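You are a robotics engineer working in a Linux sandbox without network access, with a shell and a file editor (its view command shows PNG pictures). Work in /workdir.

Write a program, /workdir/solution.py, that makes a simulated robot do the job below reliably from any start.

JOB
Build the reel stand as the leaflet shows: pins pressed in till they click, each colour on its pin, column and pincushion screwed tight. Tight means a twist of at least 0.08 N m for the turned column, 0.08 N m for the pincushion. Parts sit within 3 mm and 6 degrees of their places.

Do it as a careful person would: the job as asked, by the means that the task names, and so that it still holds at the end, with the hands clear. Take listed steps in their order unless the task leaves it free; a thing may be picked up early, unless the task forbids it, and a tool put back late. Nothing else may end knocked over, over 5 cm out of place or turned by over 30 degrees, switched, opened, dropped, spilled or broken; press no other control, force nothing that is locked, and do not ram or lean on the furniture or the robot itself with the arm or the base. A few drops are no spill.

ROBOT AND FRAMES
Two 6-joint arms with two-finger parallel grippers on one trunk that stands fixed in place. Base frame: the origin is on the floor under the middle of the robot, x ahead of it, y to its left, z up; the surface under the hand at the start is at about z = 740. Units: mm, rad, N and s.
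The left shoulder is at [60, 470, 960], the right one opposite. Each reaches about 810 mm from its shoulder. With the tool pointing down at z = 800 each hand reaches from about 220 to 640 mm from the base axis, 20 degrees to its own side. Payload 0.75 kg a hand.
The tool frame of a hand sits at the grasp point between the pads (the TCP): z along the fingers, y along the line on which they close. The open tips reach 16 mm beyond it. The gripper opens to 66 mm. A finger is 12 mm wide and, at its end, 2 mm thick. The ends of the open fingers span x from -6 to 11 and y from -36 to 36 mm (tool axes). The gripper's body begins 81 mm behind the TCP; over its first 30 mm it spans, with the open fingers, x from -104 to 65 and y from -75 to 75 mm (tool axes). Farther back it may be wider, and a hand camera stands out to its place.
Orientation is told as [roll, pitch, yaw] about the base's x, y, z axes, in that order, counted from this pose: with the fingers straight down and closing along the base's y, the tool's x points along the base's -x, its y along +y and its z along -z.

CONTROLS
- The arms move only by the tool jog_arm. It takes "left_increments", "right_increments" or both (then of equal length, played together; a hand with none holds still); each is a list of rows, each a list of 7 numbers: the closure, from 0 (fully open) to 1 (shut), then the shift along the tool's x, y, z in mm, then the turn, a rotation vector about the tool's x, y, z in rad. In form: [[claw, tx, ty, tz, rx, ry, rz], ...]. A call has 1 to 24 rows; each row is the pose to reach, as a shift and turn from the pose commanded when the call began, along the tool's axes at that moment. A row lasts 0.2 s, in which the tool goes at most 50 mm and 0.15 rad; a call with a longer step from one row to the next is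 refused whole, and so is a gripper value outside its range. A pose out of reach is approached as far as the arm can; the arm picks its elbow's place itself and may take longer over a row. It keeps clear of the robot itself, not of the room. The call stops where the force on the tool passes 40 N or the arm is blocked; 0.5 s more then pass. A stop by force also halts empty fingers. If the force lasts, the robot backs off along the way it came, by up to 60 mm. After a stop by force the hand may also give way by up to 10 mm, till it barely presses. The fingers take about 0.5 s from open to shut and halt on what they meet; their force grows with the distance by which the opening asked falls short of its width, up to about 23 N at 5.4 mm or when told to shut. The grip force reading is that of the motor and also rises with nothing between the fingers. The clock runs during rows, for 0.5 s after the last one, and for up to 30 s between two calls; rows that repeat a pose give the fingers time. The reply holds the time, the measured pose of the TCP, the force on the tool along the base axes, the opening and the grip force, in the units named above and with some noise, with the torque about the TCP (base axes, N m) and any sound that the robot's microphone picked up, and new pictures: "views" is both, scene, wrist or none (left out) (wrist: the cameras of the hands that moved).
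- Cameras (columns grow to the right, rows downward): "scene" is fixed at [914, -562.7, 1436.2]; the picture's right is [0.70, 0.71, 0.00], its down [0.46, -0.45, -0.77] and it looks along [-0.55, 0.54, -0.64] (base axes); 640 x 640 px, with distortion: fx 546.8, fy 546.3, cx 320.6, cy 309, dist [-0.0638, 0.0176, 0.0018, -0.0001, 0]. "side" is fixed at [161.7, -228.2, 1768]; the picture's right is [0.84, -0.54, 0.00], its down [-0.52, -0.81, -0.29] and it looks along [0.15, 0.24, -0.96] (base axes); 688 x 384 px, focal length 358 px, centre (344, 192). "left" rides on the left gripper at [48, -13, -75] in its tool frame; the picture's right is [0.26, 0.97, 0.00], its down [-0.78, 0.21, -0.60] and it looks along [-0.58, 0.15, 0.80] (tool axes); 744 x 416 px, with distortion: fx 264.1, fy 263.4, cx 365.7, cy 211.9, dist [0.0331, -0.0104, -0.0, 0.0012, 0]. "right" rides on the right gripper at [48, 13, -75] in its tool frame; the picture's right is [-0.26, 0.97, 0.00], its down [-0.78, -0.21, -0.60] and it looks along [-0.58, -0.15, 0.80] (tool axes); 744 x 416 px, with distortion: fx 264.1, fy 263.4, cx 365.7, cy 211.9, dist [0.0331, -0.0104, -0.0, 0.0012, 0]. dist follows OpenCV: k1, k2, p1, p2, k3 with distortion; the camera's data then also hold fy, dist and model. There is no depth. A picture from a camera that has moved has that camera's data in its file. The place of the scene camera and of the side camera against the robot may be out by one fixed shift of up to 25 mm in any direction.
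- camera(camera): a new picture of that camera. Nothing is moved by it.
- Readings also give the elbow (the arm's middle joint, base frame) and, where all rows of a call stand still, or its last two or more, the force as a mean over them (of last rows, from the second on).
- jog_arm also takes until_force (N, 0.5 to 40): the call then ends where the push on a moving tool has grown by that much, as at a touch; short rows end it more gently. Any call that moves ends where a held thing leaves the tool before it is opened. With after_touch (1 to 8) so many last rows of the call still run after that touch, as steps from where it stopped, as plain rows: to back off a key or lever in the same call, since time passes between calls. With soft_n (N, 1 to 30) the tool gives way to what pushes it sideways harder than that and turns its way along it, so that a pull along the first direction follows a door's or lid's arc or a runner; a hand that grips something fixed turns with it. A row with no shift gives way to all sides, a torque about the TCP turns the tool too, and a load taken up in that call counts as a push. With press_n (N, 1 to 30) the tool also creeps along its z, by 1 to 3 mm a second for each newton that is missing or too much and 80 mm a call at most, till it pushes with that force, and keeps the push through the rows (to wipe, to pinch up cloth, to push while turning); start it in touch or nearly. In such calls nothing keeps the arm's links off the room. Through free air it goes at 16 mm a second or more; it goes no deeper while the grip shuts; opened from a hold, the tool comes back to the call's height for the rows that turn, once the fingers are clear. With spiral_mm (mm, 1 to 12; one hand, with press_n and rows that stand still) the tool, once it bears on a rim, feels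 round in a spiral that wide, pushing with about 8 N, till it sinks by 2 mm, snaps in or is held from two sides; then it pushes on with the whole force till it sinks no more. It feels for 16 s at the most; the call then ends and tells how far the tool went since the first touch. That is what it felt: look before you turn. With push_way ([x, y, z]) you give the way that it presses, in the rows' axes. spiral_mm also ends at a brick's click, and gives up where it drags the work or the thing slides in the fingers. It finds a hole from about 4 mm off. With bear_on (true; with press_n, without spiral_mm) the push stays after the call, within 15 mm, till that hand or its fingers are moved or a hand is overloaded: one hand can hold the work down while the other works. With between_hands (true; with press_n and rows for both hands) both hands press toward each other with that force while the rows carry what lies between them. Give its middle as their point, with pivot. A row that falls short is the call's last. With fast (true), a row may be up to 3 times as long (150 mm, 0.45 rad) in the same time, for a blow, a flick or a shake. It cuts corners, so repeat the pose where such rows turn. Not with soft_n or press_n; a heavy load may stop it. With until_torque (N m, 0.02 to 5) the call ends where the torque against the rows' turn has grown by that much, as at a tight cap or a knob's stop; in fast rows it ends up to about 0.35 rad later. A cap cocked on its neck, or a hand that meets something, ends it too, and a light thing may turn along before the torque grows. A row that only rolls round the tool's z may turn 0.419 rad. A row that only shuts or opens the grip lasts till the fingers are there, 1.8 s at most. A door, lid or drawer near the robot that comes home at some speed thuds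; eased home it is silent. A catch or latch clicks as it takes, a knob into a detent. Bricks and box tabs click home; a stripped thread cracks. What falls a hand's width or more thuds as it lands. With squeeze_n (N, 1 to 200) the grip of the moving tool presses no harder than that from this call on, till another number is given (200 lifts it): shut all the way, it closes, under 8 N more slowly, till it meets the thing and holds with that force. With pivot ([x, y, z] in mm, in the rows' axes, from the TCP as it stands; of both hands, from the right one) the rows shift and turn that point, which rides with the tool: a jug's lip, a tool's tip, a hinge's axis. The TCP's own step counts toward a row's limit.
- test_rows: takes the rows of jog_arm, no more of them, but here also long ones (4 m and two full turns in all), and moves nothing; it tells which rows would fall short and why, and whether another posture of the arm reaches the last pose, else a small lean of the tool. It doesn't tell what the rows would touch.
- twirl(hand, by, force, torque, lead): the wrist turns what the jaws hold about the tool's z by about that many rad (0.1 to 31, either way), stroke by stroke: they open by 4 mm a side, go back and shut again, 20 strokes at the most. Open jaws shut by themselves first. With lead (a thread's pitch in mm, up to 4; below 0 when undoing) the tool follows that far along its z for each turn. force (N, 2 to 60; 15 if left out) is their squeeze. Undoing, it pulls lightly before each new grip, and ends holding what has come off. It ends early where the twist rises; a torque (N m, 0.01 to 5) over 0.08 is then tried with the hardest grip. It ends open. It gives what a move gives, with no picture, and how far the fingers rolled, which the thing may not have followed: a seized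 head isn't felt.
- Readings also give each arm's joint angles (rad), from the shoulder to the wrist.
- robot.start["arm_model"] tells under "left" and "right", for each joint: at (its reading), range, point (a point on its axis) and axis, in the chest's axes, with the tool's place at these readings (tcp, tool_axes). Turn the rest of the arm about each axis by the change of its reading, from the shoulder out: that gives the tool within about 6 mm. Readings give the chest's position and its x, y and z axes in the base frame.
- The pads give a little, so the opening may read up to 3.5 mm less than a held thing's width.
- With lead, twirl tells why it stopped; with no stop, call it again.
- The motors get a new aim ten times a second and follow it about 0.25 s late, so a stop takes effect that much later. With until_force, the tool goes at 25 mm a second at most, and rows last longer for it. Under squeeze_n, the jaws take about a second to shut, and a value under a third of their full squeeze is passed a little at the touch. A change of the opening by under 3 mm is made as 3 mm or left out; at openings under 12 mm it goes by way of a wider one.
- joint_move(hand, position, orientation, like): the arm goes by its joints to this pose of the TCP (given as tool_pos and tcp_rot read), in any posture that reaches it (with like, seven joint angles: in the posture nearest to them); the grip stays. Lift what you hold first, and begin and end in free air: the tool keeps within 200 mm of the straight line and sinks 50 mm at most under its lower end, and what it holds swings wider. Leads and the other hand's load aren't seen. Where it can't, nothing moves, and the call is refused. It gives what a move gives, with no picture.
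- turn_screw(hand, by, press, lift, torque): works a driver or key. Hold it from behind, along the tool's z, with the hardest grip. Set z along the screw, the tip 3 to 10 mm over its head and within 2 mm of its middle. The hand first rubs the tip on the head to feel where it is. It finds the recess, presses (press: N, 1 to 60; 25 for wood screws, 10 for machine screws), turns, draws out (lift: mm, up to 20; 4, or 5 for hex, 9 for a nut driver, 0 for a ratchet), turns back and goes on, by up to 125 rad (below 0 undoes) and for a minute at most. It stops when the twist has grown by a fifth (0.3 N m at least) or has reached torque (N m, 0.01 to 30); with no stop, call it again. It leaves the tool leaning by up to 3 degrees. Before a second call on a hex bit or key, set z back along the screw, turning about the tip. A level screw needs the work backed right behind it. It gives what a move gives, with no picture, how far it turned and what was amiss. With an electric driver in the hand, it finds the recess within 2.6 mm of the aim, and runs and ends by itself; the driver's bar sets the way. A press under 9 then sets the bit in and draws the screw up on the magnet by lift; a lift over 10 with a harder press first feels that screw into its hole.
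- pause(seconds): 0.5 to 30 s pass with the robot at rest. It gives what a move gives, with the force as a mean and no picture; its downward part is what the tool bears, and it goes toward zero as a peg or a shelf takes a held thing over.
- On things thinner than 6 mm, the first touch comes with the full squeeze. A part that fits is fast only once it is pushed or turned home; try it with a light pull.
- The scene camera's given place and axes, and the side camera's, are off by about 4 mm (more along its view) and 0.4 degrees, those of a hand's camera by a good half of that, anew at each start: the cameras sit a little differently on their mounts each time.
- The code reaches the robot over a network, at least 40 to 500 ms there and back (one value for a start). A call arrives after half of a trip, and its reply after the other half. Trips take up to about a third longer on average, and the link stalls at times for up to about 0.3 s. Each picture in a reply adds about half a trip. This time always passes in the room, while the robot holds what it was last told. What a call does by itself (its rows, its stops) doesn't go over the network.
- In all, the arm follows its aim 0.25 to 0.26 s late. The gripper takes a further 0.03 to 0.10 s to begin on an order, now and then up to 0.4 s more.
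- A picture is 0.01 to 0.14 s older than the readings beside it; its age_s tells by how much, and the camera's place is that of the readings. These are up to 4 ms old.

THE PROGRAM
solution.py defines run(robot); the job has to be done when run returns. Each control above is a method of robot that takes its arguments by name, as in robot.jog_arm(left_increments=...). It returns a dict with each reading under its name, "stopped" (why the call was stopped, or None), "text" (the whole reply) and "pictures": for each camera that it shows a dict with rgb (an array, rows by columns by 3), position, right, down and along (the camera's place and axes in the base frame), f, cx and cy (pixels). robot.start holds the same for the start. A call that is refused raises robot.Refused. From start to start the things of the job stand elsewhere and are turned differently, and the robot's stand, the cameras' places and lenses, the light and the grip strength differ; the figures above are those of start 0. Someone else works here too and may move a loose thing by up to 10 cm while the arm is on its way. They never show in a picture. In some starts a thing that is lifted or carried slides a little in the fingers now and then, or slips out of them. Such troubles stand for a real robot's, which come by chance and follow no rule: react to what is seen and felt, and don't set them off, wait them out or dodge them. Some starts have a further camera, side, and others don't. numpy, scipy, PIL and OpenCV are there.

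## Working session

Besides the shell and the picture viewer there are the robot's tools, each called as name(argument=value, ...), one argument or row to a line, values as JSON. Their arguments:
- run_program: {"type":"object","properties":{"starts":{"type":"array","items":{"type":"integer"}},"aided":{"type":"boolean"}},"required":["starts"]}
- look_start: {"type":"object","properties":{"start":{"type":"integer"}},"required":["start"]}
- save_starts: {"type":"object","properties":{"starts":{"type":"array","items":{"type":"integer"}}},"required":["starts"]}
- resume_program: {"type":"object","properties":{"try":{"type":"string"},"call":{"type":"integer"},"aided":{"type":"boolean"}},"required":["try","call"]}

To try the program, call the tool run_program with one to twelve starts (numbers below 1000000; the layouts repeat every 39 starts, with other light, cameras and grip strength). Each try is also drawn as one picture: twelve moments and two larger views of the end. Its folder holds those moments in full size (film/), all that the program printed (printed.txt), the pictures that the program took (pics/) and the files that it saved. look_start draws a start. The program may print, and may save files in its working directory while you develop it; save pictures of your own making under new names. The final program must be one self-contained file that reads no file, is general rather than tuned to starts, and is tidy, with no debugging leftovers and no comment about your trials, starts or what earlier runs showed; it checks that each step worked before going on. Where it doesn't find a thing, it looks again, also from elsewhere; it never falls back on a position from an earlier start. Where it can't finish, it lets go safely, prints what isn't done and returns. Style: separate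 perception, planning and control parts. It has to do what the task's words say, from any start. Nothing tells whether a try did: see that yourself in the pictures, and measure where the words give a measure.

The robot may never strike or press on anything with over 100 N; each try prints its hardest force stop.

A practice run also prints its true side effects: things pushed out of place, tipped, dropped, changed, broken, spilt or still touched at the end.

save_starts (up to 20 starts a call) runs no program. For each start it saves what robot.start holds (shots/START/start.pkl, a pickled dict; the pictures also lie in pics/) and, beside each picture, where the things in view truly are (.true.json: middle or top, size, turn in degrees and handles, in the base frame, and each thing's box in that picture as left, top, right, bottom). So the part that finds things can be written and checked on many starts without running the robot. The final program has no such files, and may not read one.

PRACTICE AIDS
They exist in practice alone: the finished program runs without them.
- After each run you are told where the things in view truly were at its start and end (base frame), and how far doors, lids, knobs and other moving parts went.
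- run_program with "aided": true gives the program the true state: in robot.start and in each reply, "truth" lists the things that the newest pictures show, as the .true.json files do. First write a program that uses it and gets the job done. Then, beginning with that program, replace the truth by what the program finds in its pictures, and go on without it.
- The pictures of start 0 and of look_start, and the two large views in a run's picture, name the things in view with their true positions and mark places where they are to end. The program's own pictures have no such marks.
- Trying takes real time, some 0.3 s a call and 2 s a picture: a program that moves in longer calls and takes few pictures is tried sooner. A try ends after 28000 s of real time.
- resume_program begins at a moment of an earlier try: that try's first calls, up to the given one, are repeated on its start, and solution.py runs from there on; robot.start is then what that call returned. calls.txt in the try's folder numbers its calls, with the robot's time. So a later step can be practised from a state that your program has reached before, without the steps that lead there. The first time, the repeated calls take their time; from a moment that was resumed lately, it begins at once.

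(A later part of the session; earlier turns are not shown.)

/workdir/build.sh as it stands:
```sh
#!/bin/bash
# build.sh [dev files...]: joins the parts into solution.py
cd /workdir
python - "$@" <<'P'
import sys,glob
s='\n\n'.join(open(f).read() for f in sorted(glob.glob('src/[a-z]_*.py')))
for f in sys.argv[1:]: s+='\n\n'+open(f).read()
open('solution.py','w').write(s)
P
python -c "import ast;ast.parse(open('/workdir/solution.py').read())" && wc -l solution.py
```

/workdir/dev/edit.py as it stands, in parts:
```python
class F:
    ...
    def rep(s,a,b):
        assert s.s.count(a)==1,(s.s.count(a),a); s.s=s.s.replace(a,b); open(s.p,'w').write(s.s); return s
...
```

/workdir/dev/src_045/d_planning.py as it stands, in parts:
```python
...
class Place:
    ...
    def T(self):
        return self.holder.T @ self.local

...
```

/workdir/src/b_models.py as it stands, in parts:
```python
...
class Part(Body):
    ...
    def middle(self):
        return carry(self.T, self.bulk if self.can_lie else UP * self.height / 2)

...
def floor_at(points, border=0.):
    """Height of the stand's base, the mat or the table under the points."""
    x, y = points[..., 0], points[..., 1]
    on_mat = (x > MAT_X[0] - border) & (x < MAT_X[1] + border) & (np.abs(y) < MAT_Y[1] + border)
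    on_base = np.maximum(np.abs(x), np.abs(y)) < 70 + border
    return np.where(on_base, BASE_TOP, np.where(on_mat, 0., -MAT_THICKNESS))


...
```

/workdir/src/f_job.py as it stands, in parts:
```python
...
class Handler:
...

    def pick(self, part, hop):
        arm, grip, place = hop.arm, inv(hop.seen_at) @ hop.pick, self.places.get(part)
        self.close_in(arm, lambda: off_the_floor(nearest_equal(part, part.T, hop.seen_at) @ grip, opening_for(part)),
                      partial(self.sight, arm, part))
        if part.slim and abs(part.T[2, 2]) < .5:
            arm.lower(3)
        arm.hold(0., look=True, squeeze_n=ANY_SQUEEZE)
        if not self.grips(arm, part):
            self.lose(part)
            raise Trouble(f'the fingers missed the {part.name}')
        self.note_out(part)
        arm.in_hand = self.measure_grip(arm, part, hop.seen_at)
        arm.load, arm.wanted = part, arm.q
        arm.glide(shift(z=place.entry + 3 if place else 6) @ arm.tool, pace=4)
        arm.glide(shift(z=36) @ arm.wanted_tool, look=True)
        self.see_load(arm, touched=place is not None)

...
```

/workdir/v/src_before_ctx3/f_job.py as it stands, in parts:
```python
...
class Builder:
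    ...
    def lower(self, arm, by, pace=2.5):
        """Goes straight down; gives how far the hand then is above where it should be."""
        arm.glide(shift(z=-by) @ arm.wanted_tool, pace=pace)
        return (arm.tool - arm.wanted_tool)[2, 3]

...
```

```bash
cd /workdir; awk '/DROP/{f=1} f' runs/047_start377/dev.log | grep -E "DROP|examine|>> plan|^PRINT|>> find pin|!!!|sink|coax|push|track_pin|TRUTH" | cut -c1-180 | head -70
```

```text
DROP pin 3 at [12. 97. 61.]
PRINT pin: it slipped out
TRUTH reel pin [ 50. 260.  28.] tilt 0 yaw -90
TRUTH reel pin [ 50. 205.  28.] tilt 0 yaw -90
TRUTH reel pin [-42.  98.   3.] tilt 90 yaw -29
>> find pin 3 [-42.29  97.5    3.  ] err[-0.3 -0.5  0. ] tilt 90/90 yaw 60/-29 1.1s
>> plan pin 3 cost 10.4 left pitch 38 to [-44.87  44.65  16.14] 0.9s
>> examine [-41.81  97.56   3.79] err[ 0.2 -0.4  0.8] tilt 92/90 yaw -30/-29 axis [ 0.48  0.88 -0.03] views 3 odds [ 0.22 -0.04  0.4 ] 1.4s
>> plan pin 3 cost 10.3 left pitch 40 to [-44.83  44.19  16.15] 0.9s
track_pin touched False d[ 0.7  1.3 -0.1] 0.0 err[0.6 0.8 1.5] tilt 92/90 yaw -108/-28
>> plan_put cost 3.4 pitch -50 arc 0 0.0s
track_pin touched False d[-0.   0.   0.9] 0.0 err[-0.6  1.1  1.6] tilt 0/178 yaw -75/174
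track_pin touched False d[ 0.  -0.   0.9] 0.0 err[0.2 1.  2.4] tilt 0/179 yaw -75/172
#52 t195 sink l err[ 0.9 -0.4  2.5] F[-4  3  4] open4.8
#53 t197 sink l err[ 0.7 -0.5  1.6] F[-2  2  1] open4.8
#54 t198 sink l err[ 0.5 -0.3  1.2] F[-3  2  2] open4.8
#55 t200 sink l err[ 0.5 -0.5  3.2] F[-6  5  4] open4.8
>> sink pin 3 miss[ 0.61 -0.33  2.88] entry 8.6 0.0s
>> plan pin 3 cost 2.3 right pitch 20 to [ 44.95 -45.3   16.16] 0.5s
track_pin touched True d[ 0.8  0.8 -0.2] 2.6 err[ 1.3  1.6 -0.2] tilt 3/176 yaw -75/169
>> plan_put cost 0.2 pitch 18 arc 0 0.0s
track_pin touched False d[0. 0. 0.] 0.0 err[ 1.9  0.2 -0.6] tilt 0/178 yaw -105/139
track_pin touched False d[0. 0. 0.] 0.0 err[ 1.6  0.4 -0.8] tilt 0/179 yaw -105/139
#72 t251 sink r err[-0.2 -0.7  0.8] F[-4 -3  2] open4.6
#73 t253 sink r err[1.  0.  1.7] F[-2  0  2] open4.6
#74 t255 sink r err[1.  0.1 1.5] F[-1  0  2] open4.6
#75 t256 sink r err[0.6 0.2 1. ] F[2 2 2] open4.6
#76 t259 sink r err[0.7 0.1 3.2] F[-1 -1  3] open4.6
>> sink pin 3 miss[ 0.86  0.12 -0.17] entry 8.6 0.0s
#86 t281 push_in_grip r err[-0.2 -0.4  0. ] F[ 0  0 -2] open19.8
#93 t299 push_on_top r err[ 0.3  0.4 -0.3] F[1 1 1] open1.6
#94 t301 push_on_top r err[2.  1.3 2.2] F[2 2 6] open1.4
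#96 t306 push_on_top r err[1.3 0.2 0.9] F[0 0 2] open1.6
#97 t308 push_on_top r err[2.2 0.9 2.4] F[2 1 5] open1.4
#98 t310 push_on_top r err[2.9 1.4 5.2] F[1 0 7] open1.2
#107 t325 push_on_top r err[-0.6 -2.3  0.5] F[ 0  0 -3] open20.2
PRINT pin: the pin did not click
TRUTH reel pin [ 50. 315.  28.] tilt 0 yaw -90
TRUTH reel pin [ 50. 260.  28.] tilt 0 yaw -90
TRUTH reel pin [ 50. 205.  28.] tilt 0 yaw -90
TRUTH reel pin [ 46. -45.  44.] tilt 180 yaw 140
#120 t353 push_in_grip r err[ 0.4 -0.2 -1.5] F[ 1  0 -3] open19.8
#123 t362 push_on_top r err[-0.8 -1.2 -1.6] F[-3 -2  2] open1.6
#124 t364 push_on_top r err[-0.3 -0.9  1.3] F[-2 -1  1] open1.6
#133 t380 push_on_top r err[-0.2 -1.4 -0.7] F[-1  0 -2] open19.8
PRINT pin: the pin did not click
TRUTH reel pin [ 50. 315.  28.] tilt 0 yaw -90
TRUTH reel pin [ 50. 260.  28.] tilt 0 yaw -90
TRUTH reel pin [ 45. -45.  44.] tilt 180 yaw 140
#146 t407 push_in_grip r err[-0.9 -0.5 -0.6] F[ 1  0 -3] open19.8
#149 t418 push_on_top r err[-0.3 -0.2 -0.2] F[3 1 3] open1.6
#158 t433 push_on_top r err[0.4 0.2 2.7] F[-1 -1 -3] open20.2
PRINT pin: the pin did not click
TRUTH reel pin [ 50. 315.  28.] tilt 0 yaw -90
TRUTH reel pin [ 50. 260.  28.] tilt 0 yaw -90
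TRUTH reel pin [ 50. 205.  28.] tilt 0 yaw -90
TRUTH reel pin [ 46. -45.  44.] tilt 180 yaw 140
#170 t459 push_in_grip r err[-0.7 -0.4 -2.1] F[ 0  0 -2] open19.8
#173 t467 push_on_top r err[-0.7 -1.4 -0.9] F[-1 -1  0] open1.6
#174 t469 push_on_top r err[ 1.3 -0.1  1.3] F[2 2 6] open1.8
#183 t485 push_on_top r err[-1.2  0.4 -1.3] F[ 0  0 -3] open19.8
PRINT pin: the pin did not click
TRUTH reel pin [ 50. 315.  28.] tilt 0 yaw -90
TRUTH reel pin [ 50. 260.  28.] tilt 0 yaw -90
TRUTH reel pin [ 50. 205.  28.] tilt 0 yaw -90
TRUTH reel pin [ 47. -45.  45.] tilt 177 yaw 139
#197 t514 push_in_grip r err[-0.4 -0.4 -1.4] F[ 0  1 -3] open19.8
#205 t536 push_on_top r err[-1.   0.1 -1. ] F[-2 -2  2] open3.5
#206 t538 push_on_top r err[-0.2  0.   1.3] F[0 0 2] open3.7
#215 t554 push_on_top r err[-0.9 -0.8  2.1] F[-1 -2 -2] open19.8
```

```bash
cd /workdir; awk '/DROP/{f=1} f' runs/047_start375/dev.log | grep -v -E "^ |TRUTH.*tilt 0 " | cut -c1-190 | head -50
```

```text
DROP pin 3 at [-8. 80. 73.]
PRINT pin: it slipped out
Traceback (most recent call last):
<run_path>.Trouble: it slipped out

TRUTH reel pin [-44.  49.  29.] tilt 90 yaw -50
CHECKPOINT 0022 call 22
========== pin t91 cpu32
#24 t96 retreat l err[ 0.   0.9 -2.3] F[ 1  0 -3] open14.1
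#26 t99 travel l err[ 0.   1.4 -0.9] F[ 2 -3  0] open65.7
#26 see l q0.90 n593 tool[-1.1  0.  -0.7] base[ 0.4 -0.3]
#27 t103 travel l err[-1.7 -0.2 -2.4] F[-6  5  0] open65.7
#27 see l q0.90 n444 tool[ 0.5 -0.7  0.2] base[ 0.1 -0.4]
search pin 3 0.42
>> find pin 3 [-42.44  41.62  18.  ] err[  1.6  -7.4 -11. ] tilt 90/90 yaw 41/-50 1.0s
>> plan pin 3 cost inf  2.1s
#28 t110 travel l err[ 0.6  0.4 -1.2] F[-1  0  1] open65.7
#28 see l q0.85 n607 tool[-0.8  0.7 -0.5] base[ 0.3 -0.5]
#29 t114 travel l err[ 1.2 -0.6 -1.9] F[0 0 1] open65.7
#29 see l q0.83 n462 tool[-0.5 -0.  -0.3] base[ 0.6 -0.2]
#31 t123 travel l err[-1.9 -2.   2. ] F[ 0 -1  1] open65.7
#31 see l q0.78 n589 tool[-0.8  0.2  0.3] base[-0.1  0.2]
>> examine [-42.7   49.37  28.66] err[ 1.3  0.4 -0.3] tilt 92/90 yaw 133/-50 axis [-0.75 -0.66 -0.03] views 3 odds [ 0.12 -0.04  0.63] 1.0s
>> plan pin 3 cost 9.9 right pitch 40 to [ 44.91 -44.85  16.11] 2.1s
#33 t134 travel l err[ 0.6 -1.   0.1] F[3 0 1] open65.7
#34 t140 travel r err[-1.4 -2.1 -0.9] F[-2 -3  2] open20.6
#34 see r q0.66 n454 tool[ 1.4 -1.5 -0.7] base[0.1 0.2]
support pin 3 0.8
#35 t143 approach r err[-3.3 -0.8 -0.8] F[-2 -3  2] open20.6
#35 see r q0.54 n443 tool[ 0.1 -0.1 -0.4] base[-0.3  0.3]
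support pin 3 0.69
#36 t145 approach r err[ 0.1 -0.1 -0.9] F[-2 -4  2] open20.6
#36 see r q0.54 n441 tool[0.2 0.2 0. ] base[-0.2  0.4]
support pin 3 0.69
#37 t148 pick r err[1.1 1.3 2.3] F[-4 -6  5] open20.6
#38 jog_arm !!! stopped in row 1 (right hand): the force on the tool passed its limit at 40 N (the readings are from after the stop); the commanded pose is now the measured one None
PRINT pin: the right arm was stopped: stopped in row 1 (right hand): the force on the tool passed its limit at 40 N (the readings are from after the stop); the commanded pose is now the meas
Traceback (most recent call last):
<run_path>.Trouble: the right arm was stopped: stopped in row 1 (right hand): the force on the tool passed its limit at 40 N (the readings are from after the stop); the commanded pose is now

TRUTH reel pin [-43.  51.  29.] tilt 90 yaw -50
CHECKPOINT 0039 call 39
========== pin t149 cpu39
#41 t154 retreat r err[ 6.   5.3 15.1] F[ 3  6 -3] open20.6
>> plan pin 3 cost 10.2 right pitch -21 to [ 44.94 -44.38  16.15] 2.4s
#43 t161 travel r err[-1.7 -1.5 -1.7] F[-5 -6  1] open65.9
#43 see r q0.87 n706 tool[-0.4  0.2 -0. ] base[0.7 0.5]
#45 t168 travel r err[-1.4 -0.7 -2.5] F[-3 -2  1] open65.9
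#45 see r q0.80 n383 tool[-0.1 -0.8 -0.6] base[0.3 0.4]
#46 t173 travel r err[-0.6 -1.5 -2.5] F[-3 -7  0] open65.9
```

```bash
cd /workdir; awk '/DROP/{f=1} f' runs/047_start376/dev.log | grep -v -E "^ |TRUTH.*tilt 0 |Traceback|^$|Trouble:" | cut -c1-170 | head -60; sed -n 1,196p src/e_control.py
```

```text
DROP pin 4 at [ 43. 169.  82.]
PRINT pin: it slipped out
TRUTH reel pin [ 16. 150.   3.] tilt 90 yaw 167
CHECKPOINT 0022 call 22
========== pin t82 cpu32
#24 t86 retreat l err[ 1.  -1.6  2.4] F[ 4 -3 -1] open14.1
#26 t90 travel l err[-0.4  1.1 -1. ] F[ 0  1 -2] open65.9
#26 see l q0.89 n432 tool[ 0.5 -0.2 -0.6] base[ 0.2 -0.5]
#28 t97 travel l err[-0.2 -0.4 -0.4] F[ 1 -1  1] open65.9
#28 see l q0.94 n535 tool[-0.7  0.8 -0.4] base[ 0.1 -0.3]
search pin 4 0.43
>> find pin 4 [ 15.89 149.43   3.  ] err[-0.1 -0.6  0. ] tilt 90/90 yaw 79/167 0.9s
>> plan pin 4 cost 9.9 left pitch 19 to [-111.5  100.     3. ] 0.5s
#31 t111 travel l err[ 0.1  1.8 -2.5] F[-5  5  1] open65.9
#31 see l q0.93 n259 tool[ 0.3  0.1 -0.2] base[-0.  -0.6]
#33 t118 travel l err[-1.4  0.  -1.1] F[ 4 -6 -1] open65.9
#33 see l q0.98 n225 tool[-0.3  0.1  0.2] base[ 0.3 -0.5]
>> examine [ 15.72 150.35   3.01] err[-0.3  0.4  0. ] tilt 90/90 yaw 167/167 axis [-0.22 -0.98  0.  ] views 2 odds [0.54 0.05] 1.0s
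>> plan pin 4 cost 14.3 left pitch 0 to [-146.5  100.     3. ] 1.5s
#34 t125 travel l err[-0.7 -0.5 -0.5] F[-1  2  1] open19.9
#34 see l q0.86 n263 tool[-0.1 -0.4 -0.2] base[ 0.4 -1. ]
support pin 4 0.63
#35 t127 approach l err[-2.8 -0.3 -1.3] F[-5  6  2] open19.9
#35 see l q0.84 n253 tool[0.1 0.4 0.2] base[ 0.3 -1.1]
support pin 4 0.74
#36 t130 approach l err[-0.7 -0.5  0.2] F[-5  6  2] open19.9
#36 see l q0.84 n260 tool[-0.1  0.  -0.2] base[ 0.3 -1.2]
support pin 4 0.74
#37 t131 pick l err[ 0.8 -1.5  2.1] F[-5  5  4] open19.9
PRINT pin: the fingers missed the pin 4
TRUTH reel pin [ 22. 149.   3.] tilt 90 yaw -13
CHECKPOINT 0039 call 39
========== pin t132 cpu37
#41 t136 retreat l err[2.5 0.9 1.5] F[ 6 -4 -2] open14.1
#43 t141 travel l err[-0.3 -2.   1.3] F[-1  2  0] open65.9
#43 see l q0.91 n433 tool[0.1 0.  0.1] base[ 0.1 -0.4]
#45 t148 travel l err[-0.  -0.5  0.5] F[-1  0  1] open65.9
#45 see l q0.91 n501 tool[-0.2  0.2 -0.4] base[-0.1 -0.2]
search pin 4 0.45
>> find pin 4 [ 21.85 149.44   3.  ] err[-0.2  0.4  0. ] tilt 90/90 yaw 75/-13 1.1s
>> plan pin 4 cost 10.5 left pitch 24 to [-111.5  100.     3. ] 0.6s
#48 t163 travel l err[-0.5  0.5 -1.8] F[1 0 1] open65.9
#48 see l q0.91 n244 tool[0.8 0.2 0.3] base[-0.1 -0.8]
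#50 t170 travel l err[-0.5 -1.8  1.4] F[ 0 -2  2] open65.9
#50 see l q0.98 n222 tool[-0.1 -0.2  0.6] base[ 0.2 -0.4]
>> examine [ 21.89 149.01   3.  ] err[-0.1  0.   0. ] tilt 90/90 yaw 167/-13 axis [-0.22 -0.98  0.  ] views 2 odds [0.54 0.38] 1.2s
>> plan pin 4 cost 14.3 left pitch -0 to [-146.5  100.     3. ] 1.5s
#51 t177 travel l err[-0.  -1.7  2.1] F[1 0 2] open20.2
#51 see l q1.00 n161 tool[ 0.6  0.1 -0.3] base[ 0.2 -0.4]
support pin 4 0.63
#52 t179 approach l err[-2.3  0.3 -0.9] F[-6  5  2] open20.2
#52 see l q1.00 n147 tool[-0.3  0.1  0. ] base[ 0.2 -0.4]
support pin 4 0.74
#53 t181 approach l err[-0.9 -0.7 -0.7] F[-4  2  1] open20.2
#53 see l q1.00 n150 tool[-0.1  0.1  0.1] base[ 0.2 -0.4]
support pin 4 0.8
#54 t183 approach l err[-1.1  0.3 -1. ] F[-5  4  2] open20.2
#54 see l q1.00 n149 tool[ 0.1 -0.3  0.2] base[ 0.2 -0.4]
support pin 4 0.8
#55 t186 approach l err[-0.3 -0.6 -0.6] F[-5  5  2] open20.2
# ====================================================================================== CONTROL

STIFFNESS = 1000 * np.array([60, 250, 200, 45, 75, 7])      # of the joints, N mm to the radian
ROWS_A_CALL, SHIFT_A_ROW, TURN_A_ROW = 24, 28., .11
STILL = np.zeros(6)


def eased(count):
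    """Shares of a way, row by row, that begin and end gently."""
    steps = np.minimum(np.minimum(np.arange(count) / 2 + .4, (np.arange(count)[::-1] + .6) ** 1.5 / 5), 1)
    return np.cumsum(steps) / steps.sum()


def rows_between(a, b):
    """How many rows it takes from one pose to the other at full pace."""
    twist = twist_between(a, b)
    return max(norm(twist[:3]) / SHIFT_A_ROW, norm(twist[3:]) / TURN_A_ROW)


class Arm:
    """Moves one arm so that its soft joints come to rest where they are wanted.

    q is the posture as read, wanted the one last asked for, and aim what the motors are told for it.
    troubled lists the postures in which the present step has gone wrong. The listener is told of each
    catch that is heard, and where the pads then are.
    """

    def __init__(self, robot, name, board, listener):
        self.robot, self.name, self.side, start = robot, name, 1 if name == 'right' else -1, robot.start
        chest = pose(np.transpose(start['chest axes']), start['chest position'])
        self.shoulder = chest @ shift(*start['arm_model'][name]['point'][1])
        self.calibration = Calibration(inv(board) @ self.shoulder, self.side)
        self.parked = inverse(pose(DOWN, (260, 40 * self.side, 40)))
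        self.claw, self.load, self.in_hand, self.troubled = 0., None, None, []
        self.trim, self.arrivals, self.listener = np.zeros(6), 0, listener
        self._read(start)
        self.aim = self.wanted = self.q

    def _read(self, reply):
        R = Rotation.from_euler('xyz', reply[self.name + '_tcp_rot']).as_matrix() @ DOWN
        self.reply, self.opening = reply, reply[self.name + '_opening']
        rough = np.delete(reply[self.name + '_joint angles'], 2) * (self.side, 1, 1, self.side, 1, self.side)
        fine = inverse(inv(self.shoulder) @ pose(R, reply[self.name + '_tool_pos']))
        self.q = fine if np.abs(fine - rough).max() < .02 else rough
        for sound in re.findall('snap|click|pop', str(reply.get('heard'))):
            self.listener(sound, carry(self.tool, PAD))

    @property
    def tool(self):
        return self.calibration.tool(self.q)

    @property
    def wanted_tool(self):
        return self.calibration.tool(self.wanted)

    @property
    def lag(self):
        """How far the pads are above where they are wanted."""
        return (self.tool - self.wanted_tool)[2] @ np.r_[PAD, 1]

    @property
    def squeeze(self):
        return self.reply[self.name + '_grasp_force']

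    @property
    def twist(self):
        """The torque, in N m, that resists a clockwise turn about the vertical."""
        return self.reply[self.name + '_ft_torque'][2]

    def call(self, control, **arguments):
        try:
            self._read(getattr(self.robot, control)(**arguments))
        except self.robot.Refused as refusal:
            raise Trouble(f'the {self.name} arm refused: {refusal}')

    def aim_for(self, q, way=STILL):
        """The aim that brings each joint to rest at q after moving up (1), down (-1) or not at all (0)."""
        reach = norm(forward(q)[0][:2, 3]) / 1000
        sag, friction = [0, .042 * reach, .006, 0, .002, 0], [.004, .024 * reach, .004, .001, .002, .003]
        return q - sag + way * friction + self.trim

    def set_posture(self, q):
        """Goes to q by the robot's own planning, which also tells what pose is commanded."""
        T = self.shoulder @ forward(self.aim_for(q))[0]
        self.call('joint_move', hand=self.name, position=T[:3, 3].tolist(),
                  orientation=Rotation.from_matrix(T[:3, :3] @ DOWN).as_euler('xyz').tolist())
        self.wanted, self.aim = q, self.aim_for(q)

    def send(self, aims, claws=None, look=False, **options):
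        """Plays the joint aims, a row each, or more where one is too far from the last."""
        rows, before = [], self.aim
        for aim, claw in zip(aims, [self.claw] * len(aims) if claws is None else claws):
            count = int(rows_between(forward(before)[0], forward(aim)[0]) / 1.3) + 1
            rows += [(claw, between) for between in np.linspace(before, aim, count + 1)[1:]]
            before = aim
        while rows:
            now, rows = rows[:ROWS_A_CALL], rows[ROWS_A_CALL:]
            steps = [(claw, inv(forward(self.aim)[0]) @ forward(aim)[0]) for claw, aim in now]
            steps = [np.r_[claw, T[:3, 3], rotvec(T[:3, :3])].tolist() for claw, T in steps]
            self.call('jog_arm', **{self.name + '_increments': steps}, views='wrist' if look and not rows else 'none',
                      **options)
            self.claw, self.aim = now[-1]
            if self.reply['stopped'] or 'out of reach' in self.reply['text']:
                self.aim = self.wanted = self.q
                raise Trouble(f'the {self.name} arm was stopped: {self.reply["stopped"] or "out of reach"}')

    def follow(self, path, look=False):
        """Moves through the postures of path, taking up each joint's play before it turns back."""
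        path = np.vstack([self.wanted, path])
        ways = np.sign(np.diff(path, axis=0)) * (np.abs(np.diff(path, axis=0)) > 1e-5)
        ways[:, np.ptp(path, axis=0) < 1e-3] = 0
        self.wanted = path[-1]
        self.send([self.aim_for(q, way) for q, way in zip(path, [ways[0], *ways])], look=look)

    def travel(self, corners, look=False):
        """Moves briskly through the given postures."""
        self.trim, self.arrivals, self.wanted = np.zeros(6), 0, self.q
        corners = [self.q, *corners]
        dense = np.vstack([np.linspace(p, q, 12) for p, q in zip(corners, corners[1:])])
        poses = [forward(q)[0] for q in dense]
        rows = np.r_[0, np.cumsum([rows_between(a, b) + 1e-9 for a, b in zip(poses, poses[1:])])]
        at = eased(int(rows[-1]) + 4) * rows[-1]
        self.follow(np.transpose([np.interp(at, rows, joint) for joint in dense.T]), look)

    def line(self, tool, pace):
        """Postures on the straight line to this tool pose, about pace mm apart."""
        start = self.wanted_tool
        twist = twist_between(start, tool)
        count = int(max(norm(twist[:3]) / pace, norm(twist[3:]) / .06)) + 3
        return self.checked(self.calibration.joints(np.array([nudge(start, share * twist) for share in eased(count)])))

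    def around(self, axis, tool, angles, heights):
        """Postures that carry this tool pose round the vertical through the point axis."""
        path = self.calibration.joints(np.array([shift(*axis + UP * z) @ spin(angle) @ shift(*-axis) @ tool
                                                 for angle, z in zip(angles, heights)]))
        return self.checked(path)

    def checked(self, path):
        if not np.isfinite(path).all() or np.abs(np.diff(np.vstack([self.wanted, path]), axis=0)).max() > .6:
            raise Trouble(f'the {self.name} arm cannot reach there')
        return path

    def glide(self, tool, look=False, pace=10.):
        self.follow(self.line(tool, pace), look)

    def lower(self, step, expected=False):
        """Goes down by step; tells whether the hand then bears on something, which takes less to tell
        where a touch is expected."""
        lag = self.lag
        self.glide(shift(z=-step) @ self.wanted_tool, pace=2.5)
        return self.lag > 5.5 or self.lag - lag > 2 and (expected or self.lag > 2.6)

    def approach(self, tool, back, look=False):
        """Comes slowly to a tool pose in free air, from that pose shifted by back. Every joint arrives
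        from the same side each time, so what it misses by is made up for from then on."""
        end, lead_in = self.calibration.joints(tool), self.line(shift(*back) @ tool, 14)
        way = lead_in[-1] - end
        way = np.where(np.abs(way) < .006, .006, way)
        self.follow(np.vstack([lead_in[:-2], end + np.outer((1, .6, .3, .12, 0), way)]), look)
        self.arrivals += 1
        self.trim = self.trim - np.clip(self.q - end, -.015, .015) * max(1 / (self.arrivals + .3), .3)

    def hold(self, opening=None, look=False, **options):
        """Stays where it is while the fingers go to this opening."""
        claw = self.claw if opening is None else 1 - opening / FULL_OPENING
        self.send([self.aim] * 2, [claw, claw], look, **options)

    def aims_to_push(self, forces):
        """The aims at which the pads push with these forces from the wanted posture."""
        jacobian = self.calibration.jacobian(self.wanted, carry(self.wanted_tool, PAD))[:3]
        return self.aim_for(self.wanted) + forces @ jacobian / STIFFNESS

    def push(self, force):
        aim = self.aims_to_push(force)
        self.send([(self.aim + aim) / 2, aim, aim, aim])

    def rub(self, down, ahead, across):
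        """Pushes down, and meanwhile twice round to all sides, with these forces."""
        closing, rows = unit(self.tool[:3, 1] * (1, 1, 0)), np.arange(1, 17)[:, None]
        circle = ahead * np.cos(rows * np.pi / 4) * np.cross(closing, UP) + across * np.sin(rows * np.pi / 4) * closing
        self.send(self.aims_to_push(np.minimum(np.minimum(rows, 16 - rows) / 2, 1) * circle - down * UP))

    def relax(self, opening=None):
        """Stops pushing on what the hand touches, then takes the fingers to this opening."""
        self.wanted = self.q
        aim, claw = self.aim_for(self.q), self.claw if opening is None else 1 - opening / FULL_OPENING
        self.send([aim] * 4, [self.claw] * 2 + [claw] * 2)

    def retreat(self, way):
        """Backs out along the way, as far as the arm reaches, and makes sure of what is commanded."""
        self.wanted = self.q
        for share in (1, .6, .3):
            if np.isfinite(self.calibration.joints(shift(*share * way) @ self.tool)).all():
                self.glide(shift(*share * way) @ self.tool, pace=8)
                break
        self.set_posture(self.wanted)
```

```bash
cd /workdir; python - <<'E'
exec(open('dev/edit.py').read())
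F('f_job.py').rep('''        if part.slim and abs(part.T[2, 2]) < .5:
            arm.lower(3)
''','''        if part.slim and part.middle[2] < floor_at(part.middle) + 7:
            any(arm.lower(3) for _ in range(3))
''').rep('''    def pick(self, part, hop):
''','''    def pick(self, part, hop):
        """Grips the part and lifts it. For a pin that lies flat, the fingertips first feel for the floor."""
''')
E
sed -i 's/^CASES = .*/CASES = {370 + k: [("pin", w)] for k, w in enumerate((.1, .2, .3, .25, .15, .35, .2, .3, .1, .25, .6, .4))}/' dev/drop2.py
./build.sh dev/hook.py dev/drop2.py
```

```text
2720 solution.py
```

run_program(
  starts=[370,371,373,374,375,376,377,379],
  aided=true,
)

```text
start 370: the program ran to its end; ended at 357 s after 96 calls; force stops 0; side effects: none; picture: runs/048_start370/film.png
truly, at the start (base frame, mm): large reel middle [273.0, -64.0, 764.0], turned 95.0 degrees; large reel middle [304.0, 25.0, 767.0], turned 6.0 degrees; large reel middle [472.0, 60.0, 767.0], turned 122.0 degrees; large reel middle [401.0, 95.0, 767.0], turned 51.0 degrees; small reel middle [363.0, -532.0, 754.0], turned -73.0 degrees; small reel middle [294.0, -398.0, 760.0], turned 116.0 degrees; small reel middle [603.0, -285.0, 760.0], turned -5.0 degrees; upper tier middle [522.0, -500.0, 765.0], turned -23.0 degrees; silver thimble middle [297.0, -240.0, 757.0], turned 28.0 degrees; reel pin middle [543.0, 175.0, 774.0], turned -90.0 degrees; reel pin middle [543.0, 120.0, 774.0], turned -90.0 degrees; reel pin middle [543.0, 65.0, 774.0], turned -90.0 degrees; reel pin middle [543.0, 10.0, 774.0], turned -90.0 degrees; turned column middle [548.0, -280.0, 807.0], turned -90.0 degrees; pincushion middle [371.0, -46.0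, 766.0], turned 81.0 degrees; stand parts board middle [448.0, -140.0, 749.0], turned -90.0 degrees
truly, at the end (base frame, mm): large reel middle [273.0, -64.0, 764.0], turned 95.0 degrees; large reel middle [304.0, 25.0, 767.0], turned 6.0 degrees; large reel middle [472.0, 60.0, 767.0], turned 122.0 degrees; large reel middle [401.0, 95.0, 767.0], turned 51.0 degrees; small reel middle [363.0, -532.0, 754.0], turned -73.0 degrees; small reel middle [294.0, -398.0, 760.0], turned 116.0 degrees; small reel middle [603.0, -285.0, 760.0], turned -5.0 degrees; upper tier middle [522.0, -500.0, 765.0], turned -23.0 degrees; silver thimble middle [297.0, -240.0, 757.0], turned 28.0 degrees; reel pin middle [543.0, 175.0, 774.0], turned -90.0 degrees; reel pin middle [543.0, 120.0, 774.0], turned -90.0 degrees; reel pin middle [543.0, 65.0, 774.0], turned -90.0 degrees; reel pin middle [569.0, -57.0, 754.0], turned -33.0 degrees; turned column middle [548.0, -280.0, 807.0], turned -90.0 degrees; pincushion middle [371.0, -46.0, 766.0], turned 81.0 degrees; stand foot middle [493.0, -140.0, 760.0], turned -90.0 degrees
pin: it slipped out
pin: the fingers missed the pin 4
pin: the fingers missed the pin 4
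pin: no grip brings the pin 4 to its place
pin: no grip brings the pin 4 to its place
pin: no grip brings the pin 4 to its place
RESULT pin 0.1 False 5

start 371: the program ran to its end; ended at 327 s after 119 calls; force stops 0; side effects: none; picture: runs/048_start371/film.png
truly, at the start (base frame, mm): large reel middle [278.0, 105.0, 767.0], turned 43.0 degrees; large reel middle [373.0, 128.0, 767.0], turned -141.0 degrees; large reel middle [276.0, -151.0, 767.0], turned 121.0 degrees; large reel middle [326.0, 197.0, 767.0], turned 70.0 degrees; small reel middle [423.0, -374.0, 760.0], turned -28.0 degrees; small reel middle [350.0, -439.0, 760.0], turned -11.0 degrees; small reel middle [281.0, -228.0, 760.0], turned -128.0 degrees; upper tier middle [488.0, -495.0, 765.0], turned 9.0 degrees; silver thimble middle [451.0, 1.0, 757.0], turned -43.0 degrees; reel pin middle [493.0, 175.0, 774.0], turned -90.0 degrees; reel pin middle [493.0, 120.0, 774.0], turned -90.0 degrees; reel pin middle [493.0, 65.0, 774.0], turned -90.0 degrees; reel pin middle [493.0, 10.0, 774.0], turned -90.0 degrees; turned column middle [498.0, -280.0, 807.0], turned -90.0 degrees; pincushion middle [319.0, -63.0, 766.0], turned 88.0 degrees; stand parts board middle [398.0, -140.0, 749.0], turned -90.0 degrees
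truly, at the end (base frame, mm): large reel middle [278.0, 105.0, 767.0], turned 43.0 degrees; large reel middle [373.0, 128.0, 767.0], turned -141.0 degrees; large reel middle [276.0, -151.0, 767.0], turned 121.0 degrees; large reel middle [326.0, 197.0, 767.0], turned 70.0 degrees; small reel middle [423.0, -374.0, 760.0], turned -28.0 degrees; small reel middle [350.0, -439.0, 760.0], turned -11.0 degrees; small reel middle [281.0, -228.0, 760.0], turned -129.0 degrees; upper tier middle [488.0, -495.0, 765.0], turned 9.0 degrees; silver thimble middle [451.0, 1.0, 757.0], turned -43.0 degrees; reel pin middle [493.0, 175.0, 774.0], turned -90.0 degrees; reel pin middle [493.0, 120.0, 774.0], turned -90.0 degrees; reel pin middle [493.0, 65.0, 774.0], turned -90.0 degrees; reel pin middle [488.0, -185.0, 791.0], turned -176.0 degrees; turned column middle [498.0, -280.0, 807.0], turned -90.0 degrees; pincushion middle [319.0, -63.0, 766.0], turned 88.0 degrees; stand foot middle [443.0, -140.0, 760.0], turned -90.0 degrees
pin: it slipped out
pin: the pin did not click
RESULT pin 0.2 True 2

start 373: the program ran to its end; ended at 285 s after 89 calls; force stops 0; side effects: none; picture: runs/048_start373/film.png
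truly, at the start (base frame, mm): large reel middle [372.0, 262.0, 767.0], turned -73.0 degrees; large reel middle [431.0, 215.0, 767.0], turned 169.0 degrees; large reel middle [271.0, 268.0, 764.0], turned -49.0 degrees; large reel middle [368.0, 203.0, 767.0], turned 163.0 degrees; small reel middle [397.0, -292.0, 760.0], turned -9.0 degrees; small reel middle [428.0, -209.0, 760.0], turned -31.0 degrees; small reel middle [504.0, 138.0, 760.0], turned -80.0 degrees; upper tier middle [546.0, -237.0, 765.0], turned -70.0 degrees; silver thimble middle [316.0, -160.0, 757.0], turned -83.0 degrees; reel pin middle [543.0, 325.0, 774.0], turned -90.0 degrees; reel pin middle [543.0, 270.0, 774.0], turned -90.0 degrees; reel pin middle [543.0, 215.0, 774.0], turned -90.0 degrees; reel pin middle [543.0, 160.0, 774.0], turned -90.0 degrees; turned column middle [548.0, -130.0, 807.0], turned -90.0 degrees; pincushion middle [348.0, -18.0, 766.0], turned -164.0 degrees; stand parts board middle [448.0, 10.0, 749.0], turned -90.0 degrees
truly, at the end (base frame, mm): large reel middle [372.0, 262.0, 767.0], turned -73.0 degrees; large reel middle [431.0, 215.0, 767.0], turned 169.0 degrees; large reel middle [271.0, 268.0, 764.0], turned -49.0 degrees; large reel middle [368.0, 203.0, 767.0], turned 163.0 degrees; small reel middle [397.0, -292.0, 760.0], turned -9.0 degrees; small reel middle [428.0, -209.0, 760.0], turned -31.0 degrees; small reel middle [504.0, 138.0, 760.0], turned -80.0 degrees; upper tier middle [546.0, -237.0, 765.0], turned -70.0 degrees; silver thimble middle [316.0, -160.0, 757.0], turned -83.0 degrees; reel pin middle [543.0, 325.0, 774.0], turned -90.0 degrees; reel pin middle [543.0, 270.0, 774.0], turned -90.0 degrees; reel pin middle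 [543.0, 215.0, 774.0], turned -90.0 degrees; reel pin middle [538.0, -35.0, 791.0], turned -28.0 degrees; turned column middle [548.0, -130.0, 807.0], turned -90.0 degrees; pincushion middle [348.0, -18.0, 766.0], turned -164.0 degrees; stand foot middle [493.0, 10.0, 760.0], turned -90.0 degrees
pin: it slipped out
RESULT pin 0.25 True 1

start 374: the program ran to its end; ended at 276 s after 89 calls; force stops 0; side effects: none; picture: runs/048_start374/film.png
truly, at the start (base frame, mm): large reel middle [449.0, 231.0, 767.0], turned -90.0 degrees; large reel middle [279.0, 210.0, 765.0], turned -138.0 degrees; large reel middle [481.0, 175.0, 767.0], turned -52.0 degrees; large reel middle [313.0, 337.0, 767.0], turned -29.0 degrees; small reel middle [326.0, -257.0, 760.0], turned -32.0 degrees; small reel middle [485.0, -400.0, 760.0], turned -70.0 degrees; small reel middle [352.0, -99.0, 760.0], turned 110.0 degrees; upper tier middle [328.0, -429.0, 764.0], turned 141.0 degrees; silver thimble middle [427.0, -198.0, 757.0], turned 180.0 degrees; reel pin middle [543.0, 275.0, 774.0], turned -90.0 degrees; reel pin middle [543.0, 220.0, 774.0], turned -90.0 degrees; reel pin middle [543.0, 165.0, 774.0], turned -90.0 degrees; reel pin middle [543.0, 110.0, 774.0], turned -90.0 degrees; turned column middle [548.0, -180.0, 807.0], turned -90.0 degrees; pincushion middle [378.0, 122.0, 766.0], turned -75.0 degrees; stand parts board middle [448.0, -40.0, 749.0], turned -90.0 degrees
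truly, at the end (base frame, mm): large reel middle [449.0, 231.0, 767.0], turned -90.0 degrees; large reel middle [279.0, 210.0, 765.0], turned -138.0 degrees; large reel middle [435.0, 100.0, 767.0], turned -65.0 degrees; large reel middle [313.0, 337.0, 767.0], turned -29.0 degrees; small reel middle [326.0, -257.0, 760.0], turned -32.0 degrees; small reel middle [485.0, -400.0, 760.0], turned -70.0 degrees; small reel middle [352.0, -99.0, 760.0], turned 110.0 degrees; upper tier middle [328.0, -429.0, 764.0], turned 141.0 degrees; silver thimble middle [427.0, -198.0, 757.0], turned 180.0 degrees; reel pin middle [523.0, 178.0, 749.0], turned -40.0 degrees; reel pin middle [543.0, 220.0, 774.0], turned -90.0 degrees; reel pin middle [543.0, 165.0, 774.0], turned -90.0 degrees; reel pin middle [538.0, -86.0, 791.0], turned -73.0 degrees; turned column middle [548.0, -180.0, 807.0], turned -90.0 degrees; pincushion middle [378.0, 122.0, 766.0], turned -75.0 degrees; stand foot middle [493.0, -40.0, 760.0], turned -90.0 degrees
pin: it slipped out
pin: no grip brings the pin 2 to its place
RESULT pin 0.15 True 2

start 375: the program ran to its end; ended at 381 s after 91 calls; force stops 0; side effects: none; picture: runs/048_start375/film.png
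truly, at the start (base frame, mm): large reel middle [294.0, 121.0, 767.0], turned -119.0 degrees; large reel middle [474.0, 103.0, 767.0], turned 4.0 degrees; large reel middle [271.0, -22.0, 764.0], turned 73.0 degrees; large reel middle [395.0, 319.0, 767.0], turned 54.0 degrees; small reel middle [332.0, -380.0, 760.0], turned 168.0 degrees; small reel middle [623.0, -232.0, 754.0], turned 113.0 degrees; small reel middle [483.0, 60.0, 760.0], turned 94.0 degrees; upper tier middle [450.0, -398.0, 765.0], turned 165.0 degrees; silver thimble middle [407.0, -219.0, 757.0], turned 29.0 degrees; reel pin middle [543.0, 275.0, 774.0], turned -90.0 degrees; reel pin middle [543.0, 220.0, 774.0], turned -90.0 degrees; reel pin middle [543.0, 165.0, 774.0], turned -90.0 degrees; reel pin middle [543.0, 110.0, 774.0], turned -90.0 degrees; turned column middle [548.0, -180.0, 807.0], turned -90.0 degrees; pincushion middle [390.0, 109.0, 766.0], turned -132.0 degrees; stand parts board middle [448.0, -40.0, 749.0], turned -90.0 degrees
truly, at the end (base frame, mm): large reel middle [294.0, 121.0, 767.0], turned -119.0 degrees; large reel middle [474.0, 103.0, 767.0], turned 4.0 degrees; large reel middle [271.0, -22.0, 764.0], turned 73.0 degrees; large reel middle [395.0, 319.0, 767.0], turned 54.0 degrees; small reel middle [332.0, -380.0, 760.0], turned 168.0 degrees; small reel middle [623.0, -232.0, 754.0], turned 113.0 degrees; small reel middle [483.0, 60.0, 760.0], turned 94.0 degrees; upper tier middle [450.0, -398.0, 765.0], turned 165.0 degrees; silver thimble middle [407.0, -219.0, 757.0], turned 29.0 degrees; reel pin middle [543.0, 275.0, 774.0], turned -90.0 degrees; reel pin middle [543.0, 220.0, 774.0], turned -90.0 degrees; reel pin middle [500.0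, 55.0, 756.0], turned -37.0 degrees; reel pin middle [543.0, 110.0, 774.0], turned -90.0 degrees; turned column middle [548.0, -180.0, 807.0], turned -90.0 degrees; pincushion middle [390.0, 109.0, 766.0], turned -132.0 degrees; stand foot middle [493.0, -40.0, 760.0], turned -90.0 degrees
pin: it slipped out
pin: no grip brings the pin 2 to its place
pin: no grip brings the pin 2 to its place
pin: no grip brings the pin 2 to its place
pin: no grip brings the pin 2 to its place
pin: no grip brings the pin 2 to its place
RESULT pin 0.35 False 5

start 376: the program ran to its end; ended at 344 s after 99 calls; force stops 0; side effects: none; picture: runs/048_start376/film.png
truly, at the start (base frame, mm): large reel middle [354.0, 283.0, 767.0], turned 155.0 degrees; large reel middle [463.0, 279.0, 767.0], turned -151.0 degrees; large reel middle [479.0, 114.0, 767.0], turned -95.0 degrees; large reel middle [540.0, 256.0, 767.0], turned 123.0 degrees; small reel middle [368.0, -374.0, 760.0], turned -136.0 degrees; small reel middle [361.0, -290.0, 760.0], turned 163.0 degrees; small reel middle [525.0, -229.0, 760.0], turned -85.0 degrees; upper tier middle [525.0, -361.0, 765.0], turned 123.0 degrees; silver thimble middle [377.0, -74.0, 757.0], turned -41.0 degrees; reel pin middle [593.0, 225.0, 774.0], turned -90.0 degrees; reel pin middle [593.0, 170.0, 774.0], turned -90.0 degrees; reel pin middle [593.0, 115.0, 774.0], turned -90.0 degrees; reel pin middle [593.0, 60.0, 774.0], turned -90.0 degrees; turned column middle [598.0, -230.0, 807.0], turned -90.0 degrees; pincushion middle [407.0, 71.0, 766.0], turned 71.0 degrees; stand parts board middle [498.0, -90.0, 749.0], turned -90.0 degrees
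truly, at the end (base frame, mm): large reel middle [354.0, 283.0, 767.0], turned 155.0 degrees; large reel middle [463.0, 279.0, 767.0], turned -151.0 degrees; large reel middle [479.0, 114.0, 767.0], turned -95.0 degrees; large reel middle [540.0, 256.0, 767.0], turned 123.0 degrees; small reel middle [368.0, -374.0, 760.0], turned -136.0 degrees; small reel middle [361.0, -290.0, 760.0], turned 163.0 degrees; small reel middle [525.0, -229.0, 760.0], turned -85.0 degrees; upper tier middle [525.0, -361.0, 765.0], turned 123.0 degrees; silver thimble middle [377.0, -74.0, 757.0], turned -41.0 degrees; reel pin middle [593.0, 225.0, 774.0], turned -90.0 degrees; reel pin middle [593.0, 170.0, 774.0], turned -90.0 degrees; reel pin middle [583.0, 41.0, 749.0], turned -168.0 degrees; reel pin middle [593.0, 60.0, 774.0], turned -90.0 degrees; turned column middle [598.0, -230.0, 807.0], turned -90.0 degrees; pincushion middle [407.0, 71.0, 766.0], turned 71.0 degrees; stand parts board middle [498.0, -90.0, 749.0], turned -90.0 degrees
pin: it slipped out
pin: the fingers missed the pin 4
pin: no grip brings the pin 4 to its place
pin: no grip brings the pin 4 to its place
pin: no grip brings the pin 4 to its place
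pin: no grip brings the pin 4 to its place
RESULT pin 0.2 False 5

start 377: the program ran to its end; ended at 347 s after 107 calls; force stops 0; side effects: none; picture: runs/048_start377/film.png
truly, at the start (base frame, mm): large reel middle [388.0, 237.0, 767.0], turned -90.0 degrees; large reel middle [374.0, 5.0, 767.0], turned -22.0 degrees; large reel middle [342.0, 137.0, 767.0], turned 38.0 degrees; large reel middle [455.0, 279.0, 767.0], turned -33.0 degrees; small reel middle [466.0, -490.0, 751.0], turned -173.0 degrees; small reel middle [485.0, -313.0, 760.0], turned -117.0 degrees; small reel middle [427.0, -143.0, 760.0], turned 93.0 degrees; upper tier middle [396.0, -349.0, 765.0], turned -169.0 degrees; silver thimble middle [348.0, -149.0, 757.0], turned -171.0 degrees; reel pin middle [593.0, 225.0, 774.0], turned -90.0 degrees; reel pin middle [593.0, 170.0, 774.0], turned -90.0 degrees; reel pin middle [593.0, 115.0, 774.0], turned -90.0 degrees; reel pin middle [593.0, 60.0, 774.0], turned -90.0 degrees; turned column middle [598.0, -230.0, 807.0], turned -90.0 degrees; pincushion middle [420.0, -83.0, 766.0], turned -111.0 degrees; stand parts board middle [498.0, -90.0, 749.0], turned -90.0 degrees
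truly, at the end (base frame, mm): large reel middle [388.0, 237.0, 767.0], turned -90.0 degrees; large reel middle [374.0, 5.0, 767.0], turned -22.0 degrees; large reel middle [342.0, 137.0, 767.0], turned 38.0 degrees; large reel middle [455.0, 279.0, 767.0], turned -33.0 degrees; small reel middle [466.0, -490.0, 751.0], turned -173.0 degrees; small reel middle [485.0, -313.0, 760.0], turned -117.0 degrees; small reel middle [427.0, -143.0, 760.0], turned 93.0 degrees; upper tier middle [396.0, -349.0, 765.0], turned -169.0 degrees; silver thimble middle [348.0, -149.0, 757.0], turned -171.0 degrees; reel pin middle [593.0, 225.0, 774.0], turned -90.0 degrees; reel pin middle [593.0, 170.0, 774.0], turned -90.0 degrees; reel pin middle [593.0, 115.0, 774.0], turned -90.0 degrees; reel pin middle [588.0, -135.0, 791.0], turned 167.0 degrees; turned column middle [598.0, -230.0, 807.0], turned -90.0 degrees; pincushion middle [420.0, -83.0, 766.0], turned -111.0 degrees; stand foot middle [543.0, -90.0, 760.0], turned -90.0 degrees
pin: it slipped out
RESULT pin 0.3 True 1

start 379: the program ran to its end; ended at 392 s after 123 calls; force stops 0; side effects: none; picture: runs/048_start379/film.png
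truly, at the start (base frame, mm): large reel middle [288.0, 300.0, 765.0], turned 130.0 degrees; large reel middle [403.0, 85.0, 767.0], turned 134.0 degrees; large reel middle [503.0, 181.0, 767.0], turned 131.0 degrees; large reel middle [310.0, 114.0, 767.0], turned 97.0 degrees; small reel middle [357.0, -431.0, 760.0], turned 140.0 degrees; small reel middle [302.0, -420.0, 760.0], turned 13.0 degrees; small reel middle [265.0, -279.0, 751.0], turned 81.0 degrees; upper tier middle [481.0, -355.0, 765.0], turned -113.0 degrees; silver thimble middle [482.0, -205.0, 757.0], turned -170.0 degrees; reel pin middle [543.0, 225.0, 774.0], turned -90.0 degrees; reel pin middle [543.0, 170.0, 774.0], turned -90.0 degrees; reel pin middle [543.0, 115.0, 774.0], turned -90.0 degrees; reel pin middle [543.0, 60.0, 774.0], turned -90.0 degrees; turned column middle [548.0, -230.0, 807.0], turned -90.0 degrees; pincushion middle [348.0, -78.0, 766.0], turned 44.0 degrees; stand parts board middle [448.0, -90.0, 749.0], turned -90.0 degrees
truly, at the end (base frame, mm): large reel middle [288.0, 300.0, 765.0], turned 130.0 degrees; large reel middle [403.0, 85.0, 767.0], turned 134.0 degrees; large reel middle [503.0, 181.0, 767.0], turned 131.0 degrees; large reel middle [310.0, 114.0, 767.0], turned 97.0 degrees; small reel middle [357.0, -431.0, 760.0], turned 140.0 degrees; small reel middle [302.0, -420.0, 760.0], turned 13.0 degrees; small reel middle [265.0, -279.0, 751.0], turned 81.0 degrees; upper tier middle [481.0, -355.0, 765.0], turned -113.0 degrees; silver thimble middle [482.0, -205.0, 757.0], turned -170.0 degrees; reel pin middle [543.0, 225.0, 774.0], turned -90.0 degrees; reel pin middle [543.0, 170.0, 774.0], turned -90.0 degrees; reel pin middle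 [543.0, 115.0, 774.0], turned -90.0 degrees; reel pin middle [538.0, -135.0, 791.0], turned 80.0 degrees; turned column middle [548.0, -230.0, 807.0], turned -90.0 degrees; pincushion middle [348.0, -78.0, 766.0], turned 44.0 degrees; stand foot middle [493.0, -90.0, 760.0], turned -90.0 degrees
pin: it slipped out
RESULT pin 0.25 True 1
```

```bash
cd /workdir; ./build.sh; python dev/names.py; grep -n -i -E "truth|debug|pickle|open\(|start [0-9]|TODO|trial[s]? (showed|run)" solution.py; md5sum solution.py; cp solution.py dev/solution_049.py; rm -rf dev/src_049; cp -r src dev/src_049; ls STOP 2>/dev/null
```

```text
2503 solution.py
unused ['run']
unused methods/attrs []
unknown attrs ['BASE_PLAY', 'CELL', 'LASTING', 'LOCAL', 'TIER_PLAY', 'arc', 'arm', 'seen_at']
long lines []
f49109c29d3d6eca17cb6b76583e9e44  solution.py
```

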